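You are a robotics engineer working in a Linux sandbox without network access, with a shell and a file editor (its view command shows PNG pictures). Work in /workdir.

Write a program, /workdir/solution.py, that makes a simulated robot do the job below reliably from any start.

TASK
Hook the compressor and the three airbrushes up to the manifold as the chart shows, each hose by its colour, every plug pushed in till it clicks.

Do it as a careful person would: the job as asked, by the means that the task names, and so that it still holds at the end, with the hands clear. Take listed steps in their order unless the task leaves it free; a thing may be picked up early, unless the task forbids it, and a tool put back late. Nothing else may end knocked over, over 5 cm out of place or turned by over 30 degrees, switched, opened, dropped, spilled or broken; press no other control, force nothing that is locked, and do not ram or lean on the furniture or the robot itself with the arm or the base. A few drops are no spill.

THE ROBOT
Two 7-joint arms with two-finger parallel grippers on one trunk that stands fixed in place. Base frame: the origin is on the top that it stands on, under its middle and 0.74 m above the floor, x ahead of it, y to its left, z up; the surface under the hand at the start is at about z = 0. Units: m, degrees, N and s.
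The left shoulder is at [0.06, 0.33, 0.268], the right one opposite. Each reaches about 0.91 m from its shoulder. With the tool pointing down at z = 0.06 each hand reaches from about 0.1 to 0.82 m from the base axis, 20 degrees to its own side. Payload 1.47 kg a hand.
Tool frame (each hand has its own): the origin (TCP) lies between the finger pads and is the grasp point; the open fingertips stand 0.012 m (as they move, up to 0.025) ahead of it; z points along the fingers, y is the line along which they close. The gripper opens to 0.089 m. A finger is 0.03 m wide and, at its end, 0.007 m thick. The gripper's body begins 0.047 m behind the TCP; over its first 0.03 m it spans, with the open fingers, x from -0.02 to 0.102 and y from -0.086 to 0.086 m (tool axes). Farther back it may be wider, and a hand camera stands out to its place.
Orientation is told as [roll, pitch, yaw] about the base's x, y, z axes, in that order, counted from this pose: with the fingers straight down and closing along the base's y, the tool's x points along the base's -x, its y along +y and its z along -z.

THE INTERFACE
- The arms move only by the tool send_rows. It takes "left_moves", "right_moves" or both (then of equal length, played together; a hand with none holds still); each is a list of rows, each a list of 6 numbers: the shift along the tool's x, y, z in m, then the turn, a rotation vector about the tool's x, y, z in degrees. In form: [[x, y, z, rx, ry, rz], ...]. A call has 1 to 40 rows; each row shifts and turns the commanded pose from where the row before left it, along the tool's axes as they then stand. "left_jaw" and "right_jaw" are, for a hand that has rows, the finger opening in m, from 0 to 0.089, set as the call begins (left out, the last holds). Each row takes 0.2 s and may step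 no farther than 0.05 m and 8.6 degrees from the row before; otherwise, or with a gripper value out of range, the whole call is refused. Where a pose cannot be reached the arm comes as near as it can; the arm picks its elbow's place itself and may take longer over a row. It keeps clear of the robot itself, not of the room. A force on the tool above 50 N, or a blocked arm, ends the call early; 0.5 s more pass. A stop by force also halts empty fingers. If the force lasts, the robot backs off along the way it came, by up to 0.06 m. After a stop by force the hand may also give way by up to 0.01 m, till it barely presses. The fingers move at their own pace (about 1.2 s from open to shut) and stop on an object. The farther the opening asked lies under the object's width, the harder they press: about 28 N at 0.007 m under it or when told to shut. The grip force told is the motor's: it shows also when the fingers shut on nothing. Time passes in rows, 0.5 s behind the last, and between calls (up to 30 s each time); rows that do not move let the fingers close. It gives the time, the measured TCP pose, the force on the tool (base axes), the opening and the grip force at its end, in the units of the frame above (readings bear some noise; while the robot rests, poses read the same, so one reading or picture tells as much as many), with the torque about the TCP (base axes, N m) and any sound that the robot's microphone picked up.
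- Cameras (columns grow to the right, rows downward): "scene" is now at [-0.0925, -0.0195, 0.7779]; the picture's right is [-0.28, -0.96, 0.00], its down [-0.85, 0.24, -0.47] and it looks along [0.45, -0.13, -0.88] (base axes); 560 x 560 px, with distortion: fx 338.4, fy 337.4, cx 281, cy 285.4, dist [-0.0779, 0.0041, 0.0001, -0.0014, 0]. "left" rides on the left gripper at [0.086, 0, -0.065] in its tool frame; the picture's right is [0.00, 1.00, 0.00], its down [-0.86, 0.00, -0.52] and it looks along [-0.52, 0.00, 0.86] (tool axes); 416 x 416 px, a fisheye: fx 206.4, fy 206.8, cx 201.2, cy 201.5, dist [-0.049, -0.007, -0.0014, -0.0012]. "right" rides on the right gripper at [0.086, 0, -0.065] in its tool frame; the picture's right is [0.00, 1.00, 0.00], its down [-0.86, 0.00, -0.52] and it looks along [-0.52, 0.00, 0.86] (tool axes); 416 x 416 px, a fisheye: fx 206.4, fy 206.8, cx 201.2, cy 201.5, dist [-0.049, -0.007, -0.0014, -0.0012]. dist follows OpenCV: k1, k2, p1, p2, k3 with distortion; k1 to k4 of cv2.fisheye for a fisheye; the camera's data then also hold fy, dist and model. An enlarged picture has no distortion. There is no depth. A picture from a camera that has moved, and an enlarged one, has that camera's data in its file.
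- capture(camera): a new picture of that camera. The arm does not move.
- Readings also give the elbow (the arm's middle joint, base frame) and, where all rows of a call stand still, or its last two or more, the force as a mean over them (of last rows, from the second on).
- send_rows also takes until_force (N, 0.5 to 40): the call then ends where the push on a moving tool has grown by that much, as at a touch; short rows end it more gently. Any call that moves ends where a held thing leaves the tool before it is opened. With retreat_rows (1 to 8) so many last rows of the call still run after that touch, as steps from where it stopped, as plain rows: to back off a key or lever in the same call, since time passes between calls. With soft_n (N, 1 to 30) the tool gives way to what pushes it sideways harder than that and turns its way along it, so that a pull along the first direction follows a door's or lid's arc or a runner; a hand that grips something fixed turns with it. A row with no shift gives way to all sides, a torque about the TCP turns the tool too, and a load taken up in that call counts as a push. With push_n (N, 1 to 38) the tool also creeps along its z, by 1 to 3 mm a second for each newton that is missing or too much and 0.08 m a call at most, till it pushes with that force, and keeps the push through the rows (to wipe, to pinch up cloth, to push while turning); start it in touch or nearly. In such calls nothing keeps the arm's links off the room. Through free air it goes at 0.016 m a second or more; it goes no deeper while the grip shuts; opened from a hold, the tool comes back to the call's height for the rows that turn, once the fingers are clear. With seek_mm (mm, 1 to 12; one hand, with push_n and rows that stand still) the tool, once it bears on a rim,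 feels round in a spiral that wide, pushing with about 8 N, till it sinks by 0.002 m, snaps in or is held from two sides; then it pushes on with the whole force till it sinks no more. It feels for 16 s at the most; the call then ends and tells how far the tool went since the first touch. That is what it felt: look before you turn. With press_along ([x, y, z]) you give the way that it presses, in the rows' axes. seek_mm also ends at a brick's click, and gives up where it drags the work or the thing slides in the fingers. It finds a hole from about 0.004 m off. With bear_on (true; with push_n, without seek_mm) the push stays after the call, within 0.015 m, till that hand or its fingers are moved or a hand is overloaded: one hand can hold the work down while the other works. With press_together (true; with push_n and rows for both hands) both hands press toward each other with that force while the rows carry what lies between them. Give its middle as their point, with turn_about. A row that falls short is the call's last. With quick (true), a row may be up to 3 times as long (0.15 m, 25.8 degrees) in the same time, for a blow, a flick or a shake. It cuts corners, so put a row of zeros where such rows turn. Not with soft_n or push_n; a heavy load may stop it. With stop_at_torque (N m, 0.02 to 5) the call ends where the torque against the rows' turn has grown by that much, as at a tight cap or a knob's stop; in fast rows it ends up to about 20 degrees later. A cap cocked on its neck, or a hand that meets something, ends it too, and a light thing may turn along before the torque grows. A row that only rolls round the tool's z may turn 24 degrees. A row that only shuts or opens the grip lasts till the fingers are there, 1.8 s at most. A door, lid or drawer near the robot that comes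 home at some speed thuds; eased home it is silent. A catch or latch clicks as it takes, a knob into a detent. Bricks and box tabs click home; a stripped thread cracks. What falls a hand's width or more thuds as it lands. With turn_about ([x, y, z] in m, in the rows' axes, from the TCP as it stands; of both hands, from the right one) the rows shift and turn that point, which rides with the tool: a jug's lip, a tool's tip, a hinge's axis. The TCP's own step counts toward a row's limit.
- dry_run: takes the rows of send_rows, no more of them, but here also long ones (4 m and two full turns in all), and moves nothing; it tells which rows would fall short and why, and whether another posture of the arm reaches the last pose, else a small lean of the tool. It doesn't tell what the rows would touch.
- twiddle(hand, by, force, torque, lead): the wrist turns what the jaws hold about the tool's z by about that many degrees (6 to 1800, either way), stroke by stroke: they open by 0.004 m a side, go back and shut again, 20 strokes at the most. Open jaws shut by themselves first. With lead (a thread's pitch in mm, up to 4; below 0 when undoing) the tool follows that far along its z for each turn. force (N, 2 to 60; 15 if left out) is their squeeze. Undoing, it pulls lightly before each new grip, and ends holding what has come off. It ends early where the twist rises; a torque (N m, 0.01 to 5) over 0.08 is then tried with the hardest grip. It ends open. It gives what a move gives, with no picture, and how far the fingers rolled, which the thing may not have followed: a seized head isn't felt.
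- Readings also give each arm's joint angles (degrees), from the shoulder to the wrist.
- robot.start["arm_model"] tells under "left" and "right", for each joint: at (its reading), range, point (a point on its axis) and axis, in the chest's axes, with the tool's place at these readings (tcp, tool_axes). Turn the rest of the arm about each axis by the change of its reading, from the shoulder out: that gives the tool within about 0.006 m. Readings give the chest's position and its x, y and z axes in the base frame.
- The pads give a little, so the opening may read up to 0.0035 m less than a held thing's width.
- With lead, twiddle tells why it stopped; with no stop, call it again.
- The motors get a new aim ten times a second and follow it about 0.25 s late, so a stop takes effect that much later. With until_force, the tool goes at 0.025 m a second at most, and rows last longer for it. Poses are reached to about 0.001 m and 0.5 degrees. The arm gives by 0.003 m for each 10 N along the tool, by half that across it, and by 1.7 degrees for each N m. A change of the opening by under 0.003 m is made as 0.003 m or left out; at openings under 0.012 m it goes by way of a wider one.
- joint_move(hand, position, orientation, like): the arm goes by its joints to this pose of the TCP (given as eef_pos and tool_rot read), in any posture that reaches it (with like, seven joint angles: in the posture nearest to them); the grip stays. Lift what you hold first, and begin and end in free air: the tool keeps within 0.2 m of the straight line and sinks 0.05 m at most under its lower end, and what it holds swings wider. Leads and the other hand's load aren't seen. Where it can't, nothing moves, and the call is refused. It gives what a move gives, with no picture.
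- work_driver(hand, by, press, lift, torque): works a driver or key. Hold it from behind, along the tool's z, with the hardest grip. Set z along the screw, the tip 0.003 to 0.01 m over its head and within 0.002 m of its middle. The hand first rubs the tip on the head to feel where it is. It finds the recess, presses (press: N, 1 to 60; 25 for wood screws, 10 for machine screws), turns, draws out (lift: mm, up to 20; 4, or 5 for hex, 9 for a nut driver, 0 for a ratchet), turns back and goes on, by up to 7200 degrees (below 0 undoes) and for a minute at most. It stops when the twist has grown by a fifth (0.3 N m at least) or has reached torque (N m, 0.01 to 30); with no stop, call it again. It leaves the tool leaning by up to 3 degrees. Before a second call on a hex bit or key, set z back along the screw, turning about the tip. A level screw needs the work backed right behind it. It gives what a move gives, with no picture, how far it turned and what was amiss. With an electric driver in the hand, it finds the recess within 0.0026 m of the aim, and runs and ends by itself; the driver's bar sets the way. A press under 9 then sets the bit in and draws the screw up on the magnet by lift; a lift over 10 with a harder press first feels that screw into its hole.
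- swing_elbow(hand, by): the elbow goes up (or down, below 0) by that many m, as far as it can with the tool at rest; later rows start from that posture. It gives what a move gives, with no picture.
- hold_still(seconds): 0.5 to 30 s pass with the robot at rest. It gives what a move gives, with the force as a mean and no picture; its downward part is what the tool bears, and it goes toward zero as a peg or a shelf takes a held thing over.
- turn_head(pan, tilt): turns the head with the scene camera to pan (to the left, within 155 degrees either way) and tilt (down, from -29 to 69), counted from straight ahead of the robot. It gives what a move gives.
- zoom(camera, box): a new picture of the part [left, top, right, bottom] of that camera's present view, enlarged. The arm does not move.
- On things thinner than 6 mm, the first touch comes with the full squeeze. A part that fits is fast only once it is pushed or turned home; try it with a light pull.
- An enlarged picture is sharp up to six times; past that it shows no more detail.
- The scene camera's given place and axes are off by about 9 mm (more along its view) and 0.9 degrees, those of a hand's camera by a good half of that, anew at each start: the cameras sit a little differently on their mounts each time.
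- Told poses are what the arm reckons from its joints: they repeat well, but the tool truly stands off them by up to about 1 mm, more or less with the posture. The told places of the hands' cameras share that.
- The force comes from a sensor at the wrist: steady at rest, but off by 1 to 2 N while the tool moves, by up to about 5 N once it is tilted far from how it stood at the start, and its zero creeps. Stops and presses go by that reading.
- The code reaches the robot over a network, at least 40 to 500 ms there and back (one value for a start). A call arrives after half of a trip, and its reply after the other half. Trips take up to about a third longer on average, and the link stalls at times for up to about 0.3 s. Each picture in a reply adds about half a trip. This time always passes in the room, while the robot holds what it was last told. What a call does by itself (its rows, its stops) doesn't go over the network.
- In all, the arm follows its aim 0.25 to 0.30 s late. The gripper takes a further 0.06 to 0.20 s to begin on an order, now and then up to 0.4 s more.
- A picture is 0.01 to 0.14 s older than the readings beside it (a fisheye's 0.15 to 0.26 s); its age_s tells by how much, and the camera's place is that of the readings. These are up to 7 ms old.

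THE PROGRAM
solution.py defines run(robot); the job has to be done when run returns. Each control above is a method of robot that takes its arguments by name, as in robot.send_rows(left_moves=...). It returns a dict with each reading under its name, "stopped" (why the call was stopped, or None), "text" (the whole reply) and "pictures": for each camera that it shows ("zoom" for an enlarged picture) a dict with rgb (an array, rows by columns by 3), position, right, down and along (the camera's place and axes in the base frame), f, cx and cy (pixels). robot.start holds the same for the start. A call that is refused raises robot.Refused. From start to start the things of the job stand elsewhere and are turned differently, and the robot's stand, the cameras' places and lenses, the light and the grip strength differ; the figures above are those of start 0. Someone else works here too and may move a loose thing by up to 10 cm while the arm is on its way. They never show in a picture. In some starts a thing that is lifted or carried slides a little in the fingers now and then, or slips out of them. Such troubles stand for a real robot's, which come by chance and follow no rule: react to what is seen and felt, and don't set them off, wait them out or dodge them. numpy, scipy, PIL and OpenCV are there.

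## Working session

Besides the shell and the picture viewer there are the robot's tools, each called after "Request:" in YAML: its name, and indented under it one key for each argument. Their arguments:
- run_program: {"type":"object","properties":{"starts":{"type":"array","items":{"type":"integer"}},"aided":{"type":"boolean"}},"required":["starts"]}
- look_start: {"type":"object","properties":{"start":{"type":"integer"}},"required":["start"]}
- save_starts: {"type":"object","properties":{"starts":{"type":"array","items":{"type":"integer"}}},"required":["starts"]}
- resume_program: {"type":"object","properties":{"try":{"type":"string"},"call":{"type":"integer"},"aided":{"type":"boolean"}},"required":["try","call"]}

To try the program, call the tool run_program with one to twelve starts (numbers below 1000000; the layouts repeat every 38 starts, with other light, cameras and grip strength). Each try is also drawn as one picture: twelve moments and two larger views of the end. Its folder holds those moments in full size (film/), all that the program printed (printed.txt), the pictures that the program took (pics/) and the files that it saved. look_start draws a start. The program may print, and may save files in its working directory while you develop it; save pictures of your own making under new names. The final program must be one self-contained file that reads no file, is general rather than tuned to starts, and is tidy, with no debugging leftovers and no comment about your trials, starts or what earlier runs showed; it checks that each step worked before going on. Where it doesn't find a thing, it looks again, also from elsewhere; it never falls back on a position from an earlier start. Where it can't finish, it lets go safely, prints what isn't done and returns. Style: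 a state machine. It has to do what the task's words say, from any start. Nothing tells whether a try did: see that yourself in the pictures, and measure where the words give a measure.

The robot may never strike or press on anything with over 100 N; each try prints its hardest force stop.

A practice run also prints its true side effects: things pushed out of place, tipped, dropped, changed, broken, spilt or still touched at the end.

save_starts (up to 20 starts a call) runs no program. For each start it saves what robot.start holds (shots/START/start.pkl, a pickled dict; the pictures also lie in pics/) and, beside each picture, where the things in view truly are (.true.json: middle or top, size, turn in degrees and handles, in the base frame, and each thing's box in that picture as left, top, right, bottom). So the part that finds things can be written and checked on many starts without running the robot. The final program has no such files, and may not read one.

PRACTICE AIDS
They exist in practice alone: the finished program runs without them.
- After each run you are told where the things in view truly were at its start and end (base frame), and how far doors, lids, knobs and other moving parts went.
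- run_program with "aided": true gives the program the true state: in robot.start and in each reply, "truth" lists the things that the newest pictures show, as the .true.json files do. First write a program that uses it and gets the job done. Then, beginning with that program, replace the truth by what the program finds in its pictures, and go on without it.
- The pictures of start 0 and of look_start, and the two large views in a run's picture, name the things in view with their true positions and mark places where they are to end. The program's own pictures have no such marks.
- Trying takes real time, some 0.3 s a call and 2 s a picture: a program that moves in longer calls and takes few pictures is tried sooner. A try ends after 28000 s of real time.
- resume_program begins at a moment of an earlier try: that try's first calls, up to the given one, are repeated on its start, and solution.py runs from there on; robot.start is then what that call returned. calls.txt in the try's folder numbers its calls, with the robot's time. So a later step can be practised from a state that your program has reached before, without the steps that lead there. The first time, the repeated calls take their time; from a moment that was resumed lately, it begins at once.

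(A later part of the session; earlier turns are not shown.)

```bash
cd /workdir && cat src/g_fetch.py
```

```text
# ---------------------------------------------------------------- taking things off the bench

PAD_HALF, PAD_THICKNESS, TIP_CLEARANCE = 0.0145, 0.007, 0.001
CLUTTER_LIMIT = 0.09
STIFF_LENGTH, LINK_LENGTH, SEATED_LENGTH, RAKE_STROKE = 0.12, 0.2, 0.036, 0.12

Part = collections.namedtuple("Part", "radius opening widths leans")
PLUG = Part(PLUG_HEIGHT, 0.025, (0.0135, 0.0163), [(0, 0), (0, 18), (0, -18), (15, 0), (-15, 0), (0, 32), (0, -32),
                                                   (12, 25), (12, -25), (-12, 25), (-12, -25)])
HOSE = Part(0.003, 0.017, (0.002, 0.008), [(0, 0), (0, 15), (0, -15), (0, 28), (0, -28)])
HOOK = Part(0.003, 1e-4, (), [(35, 0), (25, 0)])


class Grasp(collections.namedtuple("Grasp", "arm part place yaw lean", defaults=[(0, 0)])):
    """A way to pinch a plug or a hose that lies on the bench: where, at which yaw, and with which roll and pitch."""

    @property
    def pose(self):
        """The tool's pose, with the fingers' lowest corner just clear of the bench."""
        pose = Pose(np.zeros(3), self.yaw, np.r_[self.lean, 0] @ level_axes(self.yaw))
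        along, across, down = pose.axes.T
        height = (TIP_CLEARANCE + PAD_HALF * abs(along[2]) + (self.part.opening / 2 + PAD_THICKNESS) * abs(across[2])
                  - tip_reach(self.part.opening) * down[2])
        pinch = -PAD_HALF * np.clip(2 * along[2], -0.8, 0.8) * along
        pinch += (self.part.radius - height - pinch[2]) / down[2] * down
        return pose.shifted(self.place - pinch).at_height(height)

    @property
    def raked(self):
        """The tool's pose after a stroke toward the side that it leans to."""
        return self.pose.drawn_aside(RAKE_STROKE)

    def reachable(self):
        return self.arm.reaches(self.pose)

    def cluttered(self, view):
        """Whether hoses or plugs lie in the room that the fingers need on either side."""
        beside = np.arange(self.part.radius + 0.004, self.part.opening / 2 + PAD_THICKNESS + 0.0025, 0.001)
        sides = np.array([grid(span(PAD_HALF + 0.003, 0.001), side * beside) for side in (-1, 1)])
        spots = self.place * [1, 1, 0] + HOSE_HEIGHT * UP + sides @ level_axes(self.yaw)[:2]
        return view.shows(spots, slice(LIGHT)).max(2).mean(1).max() > CLUTTER_LIMIT


def plug_grasp(takers, place, yaw):
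    """A grasp from which a plug can be pushed into a socket, or None. A second hand helps if it needn't turn far."""
    for arm, limit in zip(takers, (360, 135)):
        grasp = Grasp(arm, PLUG, place - GRASP_BEHIND * heading(yaw), arm.natural_yaw(yaw))
        if abs(grasp.yaw) < limit and grasp.reachable():
            return grasp
    return None


def trailed(nodes, lead):
    """Where a chain's nodes come to lie when its first one is led along each of many paths."""
    links = np.linalg.norm(np.diff(nodes, axis=0), axis=1)
    chains = np.repeat(nodes[:, None], lead.shape[1], 1)
    for chains[0] in lead:
        for i, link in enumerate(links):
            chains[i + 1] = chains[i] + link * unit(chains[i + 1] - chains[i])
    return chains


def thinned(places, order, apart, count):
    """The first so many indices of an order whose places lie apart from each other."""
    kept = []
    while len(order) and len(kept) < count:
        kept.append(order[0])
        order = order[np.linalg.norm(places[order] - places[order[0]], axis=1) > apart]
    return kept


class Move(collections.namedtuple("Move", "cost grasp start lay")):
    """A grasp, and the poses where the hand starts to come down again and where it lets go."""

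    def path(self, pose):
        """From the pose of the grasp: out from under the sockets, up, across, and down while going forward."""
        free = pose.drawn_back(0.025).shifted(0.02 * unit((self.start.place - pose.place) * [1, 1, 0] + 1e-6))
        return [free, free.at_height(self.start.place[2]), self.start, self.lay.shifted(0.02 * UP)]


class Fetch:
    """Plans how to bring a plug that can't be taken as it lies to an open spot.

    A hose that passes under a hung one is pulled through under it; lifted over, it would wrap round it.
    """

    def __init__(self, rig, bench, socket, takers, views, plug, mate_plug):
        self.rig, self.bench, self.socket, self.takers, self.plug = rig, bench, socket, takers, plug
        self.mate = bench.mate(socket)
        self.top = TopView(views, [other for other in bench.sockets if other.state != EMPTY and other is not self.mate])
        self.free_room = self.top.free_room(socket.colour)
        self.overhanging = bench.overhanging(socket, views)
        self.chance = np.random.default_rng(socket.tries)
        self.points, self.yaws = self.trace(mate_plug)

    def trace(self, mate_plug):
        """Points along the hose from the wanted plug on, and the heading toward that plug at each."""
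        colour = self.socket.colour
        if self.plug:
            points, yaws = trace_hose(self.top, colour, self.plug.place, self.plug.yaw + 180)
            return points, yaws + 180
        if self.mate.state != EMPTY:
            start, yaw = self.as_seen(self.seat), self.mate.yaw + 180
        elif mate_plug:
            start, yaw = mate_plug.place, mate_plug.yaw + 180
        else:
            middle = self.bench.manifold - 0.2 * heading(self.bench.yaw)
            start, yaw, _ = find_hose(self.top, colour, middle, 90 * self.takers[0].chain.side, 0.18)
        points, yaws = trace_hose(self.top, colour, start, yaw)
        return points[::-1], yaws[::-1]

    @property
    def seat(self):
        return self.mate.mouth - SEATED_LENGTH * self.mate.way

    def as_seen(self, point):
        """Where a raised point seems to lie on the bench."""
        return self.rig.scene.at_height(self.rig.scene.project(point), HOSE_HEIGHT)

    def whim(self, shape=None):
        """Noise for the costs that grows with each try, so that a move which didn't help isn't made again and again."""
        return self.chance.normal(0, 0.015 * min(self.socket.tries, 4), shape)

    def wrapping(self, plugs):
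        """How far plugs that lay at these places would be on the wrong side of a hose that hangs over theirs."""
        return self.bench.beyond(self.overhanging, self.socket.mouth, plugs)

    def grasps(self):
        """The free spots on the plug and the hose with the ways to hold them, the easiest first."""
        spots = [(i, HOSE, self.points[i], self.yaws[i - 2:i + 3].mean()) for i in range(7, len(self.points) - 3, 2)]
        if self.plug:
            spots += [(1, PLUG, self.plug.place - GRASP_BEHIND * heading(self.plug.yaw), self.plug.yaw)]
        options = []
        for i, part, place, yaw in spots:
            hangs = self.mate.state != EMPTY and part is HOSE and math.dist(place, self.as_seen(self.seat)) < 0.17
            if not hangs and not Grasp(None, part, place, yaw).cluttered(self.top):
                cost = 0.6 * i * HOSE_STEP + 0.15 * self.socket.mishaps_at(place) + self.whim()
                cost += 0.5 * (self.wrapping(place) > 0 and self.wrapping(self.points[0]) > 0 and
                               self.bench.beyond(self.overhanging, self.points[0], place) < 0)
                for arm, flip, lean in itertools.product(self.rig.arms.values(), (0, 180), part.leans):
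                    grasp, side = Grasp(arm, part, place, arm.natural_yaw(yaw + flip), lean), arm.chain.side
                    strain = 0.002 * math.hypot(*lean) + 0.0003 * abs(grasp.yaw - 90 * side) + max(0, -side * place[1])
                    options.append((cost + strain + 0.3 * self.whim(), i, grasp))
        return sorted(options, key=lambda option: option[0])

    def best(self):
        """The cheapest move from three different spots, or None."""
        moves, done = [], []
        for cost, i, grasp in self.grasps()[:500]:
            if all(abs(i - j) > 4 or arm not in (grasp.arm, None) for j, arm in done) and grasp.reachable():
                move = self.move_for(i, grasp)
                done.append((i, None if move else grasp.arm))
                moves += [move._replace(cost=move.cost + cost)] if move else []
                if len(moves) == 3 or len(done) == 14:
                    break
        return min(moves, key=lambda move: move.cost, default=None)

    def anchor_for(self, i, places):
        """For each place of the held point: the point from which the hose will run to it, and the cost of its slack.

        A hose springs back from a tight bend or a hump, and it mustn't be pulled taut against its socket.
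        """
        if self.mate.state == EMPTY:
            slack = np.linalg.norm(self.points[i] - self.points[-1]) - np.linalg.norm(places - self.points[-1], axis=1)
            return self.points[-1], 0.8 * np.maximum(slack - 0.08, 0) + 0.3 * np.maximum(-slack - 0.04, 0)
        seat, out = self.seat * [1, 1, 0], -self.mate.way
        to_seat = np.linalg.norm(self.points[i:] - self.as_seen(self.seat), axis=1)
        length = (to_seat.argmin() * HOSE_STEP + to_seat.min() - np.linalg.norm(self.as_seen(self.seat) - seat))
        apart = np.linalg.norm(places - seat, axis=1)
        leg = (length ** 2 - apart ** 2) / (2 * np.maximum(length - (places - seat) @ out, 1e-6))
        knees = seat + leg[:, None] * out
        bend = np.degrees(np.arccos(np.clip(unit(places - knees) @ out, -1, 1)))
        taut = (apart > 0.9 * length) | (leg < 0.06)
        return knees, np.where(taut, np.inf, 0.004 * np.maximum(bend - 100, 0))

    def move_for(self, i, grasp):
        """The best move from a grasp at the hose's point i, or None."""
        length, yaw = i * HOSE_STEP, wrap(grasp.yaw, self.yaws[i])
        yaw = yaw if abs(yaw - self.yaws[i]) < 90 else yaw + 180
        places = grasp.place * [1, 1, 0] + grid(span(0.3, 0.015), span(0.3, 0.015), [0.0])
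        anchors, costs = self.anchor_for(i, places)
        turns = wrap(np.degrees(np.arctan2(*(places - anchors)[:, 1::-1].T)) - yaw)
        starts = places + min(length / 2, 0.05) * heading(yaw + turns)
        stiff = min(length, STIFF_LENGTH)
        shares = np.linspace(0, 1, 16)[:, None]
        hands = grasp.place + shares[..., None] * (starts - grasp.place)
        lead = np.r_[hands, places[None]] + stiff * heading(yaw + np.r_[shares, [[1]]] * turns)
        marks = np.linspace(length - stiff, 0, math.ceil((length - stiff) / LINK_LENGTH) + 1)
        chains = np.r_[places[None], trailed(self.points[np.round(marks / HOSE_STEP).astype(int)], lead)] * [1, 1, 0]
        plugs, ways = chains[-1], unit(chains[-1] - chains[-2])
        pushed = np.maximum(((plugs - self.points[0]) * ways).sum(1), (places - grasp.place) @ heading(yaw)).clip(0)
        costs = (costs + self.awkwardness(plugs, ways) + 6 * np.maximum(0.035 - self.free_room(places), 0)
                 + 0.4 * np.linalg.norm(places - grasp.place, axis=1) + 0.0007 * np.abs(turns)
                 + 2 * (length > STIFF_LENGTH) * pushed + 0.5 * self.whim(len(places))
                 + 4 * np.maximum(self.wrapping(plugs) + 0.04, 0)
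                 + 0.6 * (self.bench.beyond(self.overhanging, grasp.place, places) > 0))
        usable = (np.isfinite(costs) & (np.abs(turns) < 100) & (np.linalg.norm(plugs - self.points[0], axis=1) > 0.04)
                  & (distances_to(self.rig.boxes, places + 0.05 * UP) > 0.04) & (self.bench.margin(plugs) > 0.06))
        for j in thinned(places, np.flatnonzero(usable)[np.argsort(costs[usable])], 0.025, 20):
            lay = grasp._replace(place=places[j], yaw=grasp.yaw + turns[j])
            if lay.reachable() and plug_grasp(self.takers, plugs[j], yaw_of(ways[j])):
                for lift in (0.075, 0.04):
                    move = Move(costs[j], grasp, lay._replace(place=starts[j]).pose.shifted(lift * UP), lay.pose)
                    if grasp.arm.plan(move.path(grasp.pose), grasp.pose):
                        return move
        return None

    def awkwardness(self, plugs, ways):
        """How hard it would be to take a plug that lay at each of these places, pointing that way."""
        room = np.min([self.free_room(plugs + by * ways) for by in (-0.03, -0.01, 0.02)], 0)
        from_fixtures = np.minimum(*(distances_to(self.rig.boxes, plugs + z * UP) for z in (PORT_HEIGHT, BRUSH_HEIGHT)))
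        first, last = self.takers[0].chain, self.takers[-1].chain
        shoulders = np.where(ways[:, 1:2] * last.side > 0, last.shoulder, first.shoulder)
        from_shoulder = np.linalg.norm((plugs - shoulders)[:, :2], axis=1)
        lacking = (1.5 * np.maximum(0.05 - room, 0) + 1.5 * np.maximum(0.08 - from_fixtures, 0)
                   + np.maximum(0.27 - from_shoulder, 0) + np.maximum(from_shoulder - 0.65, 0)
                   + np.maximum(0.17 - plugs[:, 0], 0) + 0.3 * np.maximum(plugs[:, 1] - 0.4, 0))
        from_socket = np.linalg.norm(plugs - self.socket.mouth, axis=1)
        return 4 * lacking + 0.1 * from_socket + np.maximum(from_socket - 0.37, 0)

    def hook(self):
        """Where shut fingers can come down behind a hose that lies at the foot of the sockets, or None."""
        spots = [i for i in range(1, len(self.points) - 3, 2) if self.bench.ahead(self.points[i]) > -0.1]
        for i in sorted(spots, key=lambda i: i * HOSE_STEP + 4 * self.whim()):
            for arm, flip, (roll, _) in itertools.product(self.takers, (0, 180), HOOK.leans):
                yaw = arm.natural_yaw(self.yaws[i] + flip)
                side = np.sign(heading(yaw + 90) @ heading(self.bench.yaw))
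                grasp = Grasp(arm, HOOK, self.points[i] + 0.024 * side * heading(yaw + 90), yaw, (side * roll, 0))
                poses = (grasp.pose, grasp.pose.drawn_back(LOOK_RISE), grasp.raked)
                is_new = not self.socket.mishaps_at(grasp.place)
                if is_new and all(arm.posture(pose, opening=HOOK.opening) for pose in poses):
                    return grasp
        return None
```

```bash
cd /workdir && cat src/f_bench.py src/e_robot.py
```

```text
# ---------------------------------------------------------------- the bench

EMPTY, STARTED, SEATED = range(3)
TRIES_IN_TURN, PULL_TRIES = 6, 4
GRASP_BEHIND = 0.011
PINCH_TO_TIP = GRASP_BEHIND + TRUE_TIP
USUAL_GRIP = np.array([0.0, 0.0, 0.016])
STANDOFF, RIM_DEPTH, ENTERED_DEPTH, STARTED_DEPTH, HOME_DEPTH = 0.03, 0.001, 0.0035, 0.0105, 0.017


class Socket:
    """A socket, the colour of the hose that belongs in it, the hand that serves it and the stage when it is due."""

    def __init__(self, name, mouth, yaw, colour, hand, stage):
        self.name, self.mouth, self.yaw, self.colour, self.hand, self.stage = name, mouth, yaw, colour, hand, stage
        self.state = EMPTY
        self.setbacks = self.moves = self.misses = 0
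        self.has_clicked = self.is_stiff = False
        self.bad_spots = []

    @property
    def tries(self):
        return self.setbacks + self.moves

    @property
    def turn(self):
        """A socket that gives trouble lets others go first."""
        return self.stage + self.tries // TRIES_IN_TURN

    @property
    def way(self):
        return heading(self.yaw)

    def mishaps_at(self, place):
        """How often things went wrong after reaching for this socket's plug or hose there."""
        return sum(math.dist(place, spot) < 0.02 for spot in self.bad_spots)

    def pose_for(self, depth, grip, lean):
        """The tool's pose that puts a plug's tip so deep in, if the plug is pinched at this point of the tool."""
        pose = Pose(self.mouth + (depth - PINCH_TO_TIP) * self.way, self.yaw, lean)
        return pose.shifted(-pose.axes @ grip)

    def box(self):
        front, across = 0.0 if self.state == EMPTY else -0.035, np.array([-0.011, 0.011])
        return Box(self.mouth, self.yaw, (front, 0.03), across, self.mouth[2] + across)

    def shows_plug(self, view):
        sleeve = self.mouth + grid(np.linspace(-0.029, -0.017, 5), span(0.004, 0.002), [0.0]) @ level_axes(self.yaw)
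        return view.shows(sleeve, self.colour).mean() > 0.5


class Bench:
    """The sockets and what stands around them.

    The manifold's inlet is due first, since its plug lies where the other hoses will hang. A hose that has its
    left plug in pushes its right one out into the open, so the airbrushes come last. Ports are served from right
    to left and airbrushes from left to right, so that no plug has to pass the hose before it.
    """

    def __init__(self, ports, brushes, port_colours, handle_colours, chart_edge):
        self.yaw = yaw_of(ports[0] - brushes[-1]) - 90
        self.manifold, self.holder, self.chart_edge = ports.mean(0), brushes.mean(0), chart_edge
        self.outlet = None
        self.fixed = [Socket("manifold IN", ports[0], self.yaw, BLACK, "right", 0)]
        self.fixed += [Socket(f"port {i}", ports[i], self.yaw, port_colours[i - 1], "left", 1) for i in (3, 2, 1)]
        self.fixed += [Socket(f"{NAMES[colour]} airbrush", mouth, self.yaw, colour, "right", 2)
                       for mouth, colour in zip(brushes, handle_colours)]

    @property
    def sockets(self):
        return self.fixed + [self.outlet] * (self.outlet is not None)

    def mate(self, socket):
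        return next(other for other in self.sockets if other.colour == socket.colour and other is not socket)

    def ahead(self, points):
        """How far these points lie beyond the line of the sockets' mouths."""
        return (points - self.manifold) @ heading(self.yaw)

    def across(self, points):
        """How far these points lie to the left of the manifold's middle."""
        return (points - self.manifold) @ heading(self.yaw + 90)

    def margin(self, points):
        """How far these points lie within the left and right edges of the bench's top."""
        across = self.across(points) - self.across(self.holder)
        return np.minimum(across + 0.42, 0.86 - across)

    def overhanging(self, socket, views):
        """The sockets whose hoses hang over the one that belongs in this socket, while that is worth minding."""
        flanks = np.array([grid(np.arange(-0.15, 0.02, 0.002), [0.022 * side, 0.036 * side], [HOSE_HEIGHT])
                           for side in (-1, 1)]) @ level_axes(self.yaw)

        def passes_under(other):
            seen = [view.shows(other.mouth * [1, 1, 0] + flanks, socket.colour) for view in views]
            return np.max(seen, (0, 2)).min() > 0.5

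        hung = [other for other in self.fixed if other.state != EMPTY and other.colour != socket.colour]
        return list(filter(passes_under, hung)) if socket.tries < PULL_TRIES else []

    def beyond(self, sockets, start, points):
        """How far the points lie on the other side of these sockets' hoses, as seen from the start."""
        lines = [self.across(other.mouth) for other in sockets]
        past = [np.sign(line - self.across(start)) * (self.across(points) - line) for line in lines]
        return np.max(past, 0) if past else np.full(np.shape(points)[:-1], -1.0)

    def room_at(self, socket, lean, depth, opening):
        """The least room around a gripper that pushes a plug home from this depth."""
        poses = [socket.pose_for(at, USUAL_GRIP, lean) for at in np.linspace(depth, HOME_DEPTH, 9)]
        balls = np.concatenate([gripper_balls(pose.place, pose.axes, opening) for pose in poses])
        return least_gap(self.boxes(without=[socket]), balls)

    def is_cramped(self):
        """Whether the manifold stands in the way of fingers that bring a plug to the compressor."""
        return self.room_at(self.outlet, -15 * self.outlet.way, -STANDOFF, 2 * SLEEVE_RADIUS) < 0.008

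    def boxes(self, without=()):
        left = self.across(self.chart_edge)
        boxes = [TRUNK,
                 Box(self.manifold, self.yaw, (0.024, 0.06), (-0.122, 0.122), (0, 0.073)),
                 Box(self.manifold, self.yaw, (0.046, 0.06), (-0.122, 0.122), (0, 0.111)),
                 Box(self.manifold, self.yaw, (0.025, 0.07), (-0.155, 0.155), (0, 0.01)),
                 Box(self.manifold, self.yaw, (0.105, 0.3), (left - 0.42, left), (0, 0.2)),
                 Box(self.manifold, self.yaw, (0.145, 0.3), (left - 0.42, left), (0, 0.38)),
                 Box(self.holder, self.yaw, (0.022, 0.086), (-0.12, 0.12), (0, 0.195)),
                 Box(self.holder, self.yaw, (0.022, 0.065), (-0.145, 0.145), (0, 0.015)),
                 Box(self.holder, self.yaw, (0.34, 2), (-2, 2), (0, 2)),
                 Box(self.holder, self.yaw, (-2, 2), (0.94, 2), (0, 2))]
        if self.outlet:
            boxes.append(Box(self.outlet.mouth, self.outlet.yaw, (0.125, 0.18), (-0.03, 0.03), (0, 0.125)))
            if "compressor" not in without:
                boxes.append(Box(self.outlet.mouth, self.outlet.yaw, (0.022, 0.19), (-0.06, 0.06), (0, 0.105)))
        return boxes + [socket.box() for socket in self.sockets if socket not in without]


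# ---------------------------------------------------------------- the robot

ARM_STIFFNESS, SHOULDER_ROOM = 1550.0, 0.155
LOOK_RISE, CARRY_HEIGHT, FREE_HEIGHT = 0.09, 0.15, 0.19
TOUCH_FORCE, SNAG_FORCE, FINE_STEP = 8.0, 10.0, 0.002
TRUNK = Box((0, 0), 0, (-0.1, 0.06), (-0.04, 0.04), (0, 0.9))
PARKS = {"left": Pose(np.array([0.29, 0.35, 0.31]), 80.0), "right": Pose(np.array([0.33, -0.52, 0.29]), -90.0)}


class Setback(Exception):
    """A step didn't work out."""


class Refusal(Setback):
    """The robot didn't take an order."""


class Rig:
    """The robot with its newest readings, what it has heard and the boxes that it keeps clear of."""

    def __init__(self, robot):
        self.robot = robot
        self.readings = dict(robot.start)
        self.heard = []
        self.boxes = [TRUNK, Box((0, 0), 0, (-1, 2), (0.53, 2), (0, 2))]
        self.scene = View(robot.start["pictures"]["scene"])
        self.correction = (np.eye(3), np.zeros(3))
        self.arms = {hand: Arm(self, hand) for hand in HANDS}

    def call(self, control, **arguments):
        try:
            reply = getattr(self.robot, control)(**arguments)
        except self.robot.Refused as refusal:
            raise Refusal(f"{control} was refused: {refusal}") from None
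        self.readings.update(reply)
        sounds = " ".join(line for line in reply["text"].splitlines() if line.startswith("heard"))
        self.heard += [sound for sound in ("snap", "pop") if sound in sounds]
        return reply

    @contextlib.contextmanager
    def among(self, boxes):
        """Keeps clear of other boxes for a while."""
        usual, self.boxes = self.boxes, boxes
        try:
            yield
        finally:
            self.boxes = usual

    def zoom(self, camera, view, point, reach):
        """An enlarged picture of what lies within reach of a point."""
        size = len(view.rgb)
        half = int(np.clip(reach * view.scale(point), size / 12, size / 2))
        column, row = np.clip(view.project(point), half, size - half).astype(int).tolist()
        box = [column - half, row - half, column + half, row + half]
        return View(self.call("zoom", camera=camera, box=box)["pictures"]["zoom"])

    def face(self, pan, tilt):
        """Turns the head; the scene camera's correction turns with it."""
        self.call("turn_head", pan=pan, tilt=tilt)
        before, self.scene = self.scene, View(self.call("capture", camera="scene")["pictures"]["scene"])
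        carry = self.scene.axes @ before.axes.T
        rotation, shift = self.correction
        offset = carry @ (rotation @ before.place + shift - before.place)
        rotation = carry @ rotation @ carry.T
        self.correction = rotation, self.scene.place + offset - rotation @ self.scene.place

    def look(self, point, reach):
        return self.zoom("scene", self.scene.moved(*self.correction), np.array(point), reach).moved(*self.correction)

    def overview(self):
        return View(self.call("capture", camera="scene")["pictures"]["scene"]).moved(*self.correction)


class Arm:
    """One arm with its gripper and camera."""

    def __init__(self, rig, hand):
        self.rig, self.hand = rig, hand
        self.chain = Chain(rig.readings["arm_model"][hand], np.array(rig.readings["chest position"]))
        self.camera = View(rig.readings["pictures"][hand])
        self.camera.place, self.camera.axes = CAMERA_PLACE, CAMERA_AXES
        self.shut = False
        self.aim = self.rest = None
        self.correction = (np.eye(3), np.zeros(3))

    def reading(self, name):
        return np.array(self.rig.readings[f"{self.hand}_{name}"], float)

    @property
    def other(self):
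        return next(arm for arm in self.rig.arms.values() if arm is not self)

    @property
    def joints(self):
        return self.reading("joint angles")

    @property
    def opening(self):
        return float(self.reading("width"))

    @property
    def load(self):
        return self.reading("force") - self.rest

    @property
    def holds(self):
        return self.shut and self.opening > 0.002

    @property
    def pose(self):
        place, axes = self.reading("eef_pos"), tool_axes(*self.reading("tool_rot"))
        lean = np.cross(-UP, axes[:, 2])
        lean *= math.acos(np.clip(-axes[2, 2], -1, 1)) / max(np.linalg.norm(lean), 1e-9)
        about = self.chain.side * (self.joints[6] + 180 - self.joints[0] - self.joints[2])
        return Pose(place, wrap(yaw_of(turn(-lean) @ -axes[:, 0]), about), np.degrees(lean))

    def natural_yaw(self, yaw):
        """The same heading, counted so that this arm's last joint can get there."""
        return wrap(yaw, self.chain.side * 135)

    # Planning

    def balls(self):
        """Spheres that the other arm has to keep out of."""
        chain, pose = self.chain, self.pose
        hand = gripper_balls(pose.place, pose.axes, self.opening)
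        return np.r_[chain.foot, [[*chain.shoulder, SHOULDER_ROOM]], chain.balls(self.joints), hand]

    def room(self, balls, others):
        return min(least_gap(self.rig.boxes, balls), gap_between(balls, others))

    def posture(self, pose, near=None, opening=None):
        """The easiest joint angles that reach a pose and the room that they leave, or None."""
        others, hand = self.other.balls(), gripper_balls(pose.place, pose.axes, opening or self.opening)
        hand_room = self.room(hand, np.r_[others, self.chain.foot])
        choices = []
        for swing, joints in self.chain.postures(pose.place, pose.yaw, pose.axes) if hand_room > 0 else []:
            slack, room = self.chain.slack(joints), self.room(self.chain.balls(joints), others)
            if slack > 4 and room > 0:
                cost = swing + 4 * max(0, 20 - slack) + 1500 * max(0, 0.05 - room)
                cost += 0 if near is None else 0.5 * np.abs(joints - near)[:6].max()
                choices.append((cost, joints, min(room, hand_room)))
        return min(choices, key=lambda choice: choice[0])[1:] if choices else None

    def reaches(self, grasp):
        """Whether the hand can come down to a pose along its fingers."""
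        return all(self.posture(grasp.drawn_back(by)) for by in (0.0, LOOK_RISE))

    def plan(self, poses, start=None):
        """Short hops along the straight lines through these poses, each with its posture; or None."""
        start, joints, hops = (start, self.posture(start)[0], []) if start else (self.pose, self.joints, [])
        for goal in poses:
            count = max(np.linalg.norm(goal.place - start.place) / 0.17, abs(goal.yaw - start.yaw) / 50,
                        np.linalg.norm(goal.lean - start.lean) / 25)
            for share in np.linspace(0, 1, math.ceil(count) + 1)[1:] if count > 0.02 else []:
                pose = start.toward(goal, share)
                found = self.posture(pose, joints)
                if found is None or not self.passes(joints, found[0]):
                    return None
                joints = found[0]
                hops.append((pose, joints))
            start = goal
        return hops

    def passes(self, start, end):
        """Whether the arm keeps clear between two postures, or at least gets no closer than it was."""
        others, rooms = self.other.balls(), []
        for joints in np.linspace(start, end, 6)[:-1]:
            hand = gripper_balls(*self.chain.frames(joints)[2:], self.opening)
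            rooms.append(self.room(np.r_[self.chain.balls(joints), hand], others))
        return min(rooms) >= min(rooms[0] - 0.002, 0)

    # Moving

    def travel(self, goal):
        """Goes to a pose by way of the air above the hoses: straight if it can, else over the bench's open middle."""
        height = CARRY_HEIGHT if self.holds else FREE_HEIGHT
        start, end = self.pose.drawn_up(height), goal.drawn_up(height)
        top = max(start.place[2], end.place[2])
        detours = [[], [start.at_height(top), end.at_height(top)]]
        for rise, ahead in itertools.product((0.0, 0.08), (0.3, 0.25, 0.36)):
            bends = [pose._replace(place=np.array([ahead, pose.place[1], top + rise])) for pose in (start, end)]
            detours += [[bends[0].toward(bends[1], 0.5)], bends]
        leaving, arriving = (self.highest_over(pose, height) for pose in (self.pose, goal))
        self.follow([leaving, *detour, arriving, goal] for detour in detours)

    def highest_over(self, pose, height):
        """The pose drawn back along the fingers to this height, or as near to it as the arm gets."""
        overs = (pose.drawn_up(z) for z in np.arange(height, pose.place[2], -0.02))
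        return next((over for over in overs if self.posture(over) and self.posture(over.drawn_back(0.01))), pose)

    def follow(self, routes):
        """Takes the first route that is open. Low over the bench, or with a load, the hand feels its way."""
        for hops in map(self.plan, routes):
            if hops is not None:
                with contextlib.suppress(Refusal):
                    for pose, joints in hops:
                        wary = self.holds or min(self.pose.place[2], pose.place[2]) < FREE_HEIGHT - 0.005
                        if wary:
                            self.creep(pose)
                        if not wary or pose.place[2] > CARRY_HEIGHT - 0.01 and np.abs(self.joints - joints).max() > 15:
                            self.act("joint_move", hand=self.hand, position=pose.place.tolist(),
                                     orientation=tool_angles(pose.axes).tolist(), like=joints.tolist())
                    return
        raise Setback(f"the {self.hand} arm finds no way")

    def act(self, control, **arguments):
        reply = self.rig.call(control, **arguments)
        if reply["stopped"]:
            raise Setback(f"the {self.hand} arm was stopped: {reply['stopped']}")
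        return reply

    def rows_to(self, goal, step):
        start = self.pose
        twist = Rotation.from_matrix(start.axes.T @ goal.axes).as_rotvec()
        count = math.ceil(np.clip(max(math.dist(goal.place, start.place) / step, np.linalg.norm(twist) / 0.1), 1, 40))
        return [np.r_[(start.axes @ turn(twist * i / count)).T @ (goal.place - start.place), np.degrees(twist)] / count
                for i in range(count)]

    def moves(self, rows):
        return {f"{self.hand}_moves": np.array(rows, float).tolist()}

    def tuck(self):
        """Raises the elbow if it has sunk toward a wall, as it may while the hand goes along rows."""
        pose, gap = self.pose, least_gap(self.rig.boxes, self.chain.balls(self.joints))
        for _, upright in self.chain.postures(pose.place, pose.yaw, pose.axes)[:1] if gap < 0.04 else []:
            if least_gap(self.rig.boxes, self.chain.balls(upright)) > gap + 0.015:
                self.act("swing_elbow", hand=self.hand, by=0.1)

    def feel(self, goal, force=TOUCH_FORCE, step=0.005):
        """Goes slowly toward a pose; tells whether it got there without a touch."""
        self.tuck()
        stopped = self.rig.call("send_rows", until_force=force, **self.moves(self.rows_to(goal, step)))["stopped"]
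        self.aim = self.pose
        return not stopped

    def creep(self, goal):
        """Goes slowly to a pose; at a touch or a tug it backs off a little."""
        start = self.pose
        if not self.feel(goal, SNAG_FORCE):
            self.feel(self.pose.toward(start, 0.015 / max(math.dist(self.pose.place, start.place), 0.015)))
            raise Setback(f"the {self.hand} hand was held up on its way, or lost its load")
        if math.dist(self.pose.place, goal.place) > 0.008:
            raise Setback(f"the {self.hand} arm falls short")

    def settle(self):
        """Notes where the free hand rests and what its force sensor reads there."""
        self.act("send_rows", **self.moves([np.zeros(6)] * 2))
        self.aim, self.rest = self.pose, self.reading("force")

    def nudge(self, shift):
        """Shifts the aim of a hand that has settled, whatever holds the tool back."""
        count = math.ceil(np.linalg.norm(shift) / 0.004) or 1
        rows = [np.r_[self.aim.axes.T @ shift / count, 0, 0, 0]] * count + [np.zeros(6)]
        if "out of reach" not in self.act("send_rows", **self.moves(rows))["text"]:
            self.aim = self.aim.shifted(shift)

    def relax(self):
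        """Takes the load off by drawing the aim back to where the tool truly is, for the arm sags under a push."""
        for share in (0.7, 1.0):
            load, back = np.linalg.norm(self.load), self.pose.place - self.aim.place
            if load > 4:
                self.nudge(share * back / max(np.linalg.norm(back) * ARM_STIFFNESS / (1.2 * load), 1))

    def jaw(self, opening):
        self.shut = opening == 0
        self.act("send_rows", **self.moves([np.zeros(6)]), **{f"{self.hand}_jaw": opening})

    def let_go(self):
        if self.holds:
            self.jaw(max(self.opening + 0.006, 0.017))

    def withdraw(self):
        """Lets go and draws the hand up. If a hose has caught on it, it gives way to the pull and tries again."""
        self.let_go()
        self.feel(self.pose.drawn_back(0.06), SNAG_FORCE)
        for _ in range(5):
            heights = [z for z in (0.28, 0.24) if self.posture(self.pose.at_height(z))] + [FREE_HEIGHT]
            if self.feel(self.pose.at_height(heights[0]), SNAG_FORCE):
                self.jaw(FINGER_OPENING)
                return
            self.feel(self.pose.shifted(0.03 * unit(self.reading("force") - [3, 0, 0])), 2 * SNAG_FORCE)
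        raise Setback(f"the {self.hand} hand is caught")

    def back_out(self):
        """Goes a little toward the open air on its own side, away from the fixtures and the rest of the robot."""
        self.feel(self.pose.shifted(0.05 * unit([0.28, self.chain.side * 0.2, 0.3] - self.pose.place)))

    @property
    def is_parked(self):
        return math.dist(self.pose.place, PARKS[self.hand].place) < 0.01

    def park(self):
        if not self.is_parked:
            self.travel(PARKS[self.hand])

    # Looking

    def look(self, point, reach):
        """An enlarged picture around a point. The view also holds the tool's place and axes at that time."""
        pose = self.pose
        view = self.rig.zoom(self.hand, self.camera.moved(*self.correction).moved(pose.axes, pose.place), point, reach)
        turned = Rotation.from_matrix(view.axes @ CAMERA_AXES.T).as_matrix()
        place = view.place - turned @ CAMERA_PLACE
        view = view.moved(turned.T, -turned.T @ place).moved(*self.correction).moved(turned, place)
        view.tool = place, turned
        return view

    def viewpoint(self, point, distance, yaw, pitch):
        """The pose from which the camera sees a point just past the fingertips."""
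        pose = Pose(np.zeros(3), yaw, pitch * heading(yaw + 90))
        return pose.shifted(point - pose.axes @ (CAMERA_PLACE + distance * unit([-0.45, 0, 0.89])))

    def calibrate(self):
        """Finds how the camera truly sits from where it sees the fingers; tells whether they were seen well."""
        self.correction = (np.eye(3), np.zeros(3))
        pose = self.pose
        view = self.look(pose.place + 0.008 * pose.axes[:, 2], 0.032)
        place, axes = view.tool
        *self.correction, share = fit_fingers(view.moved(axes.T, -axes.T @ place), self.opening)
        return share > 0.7
```

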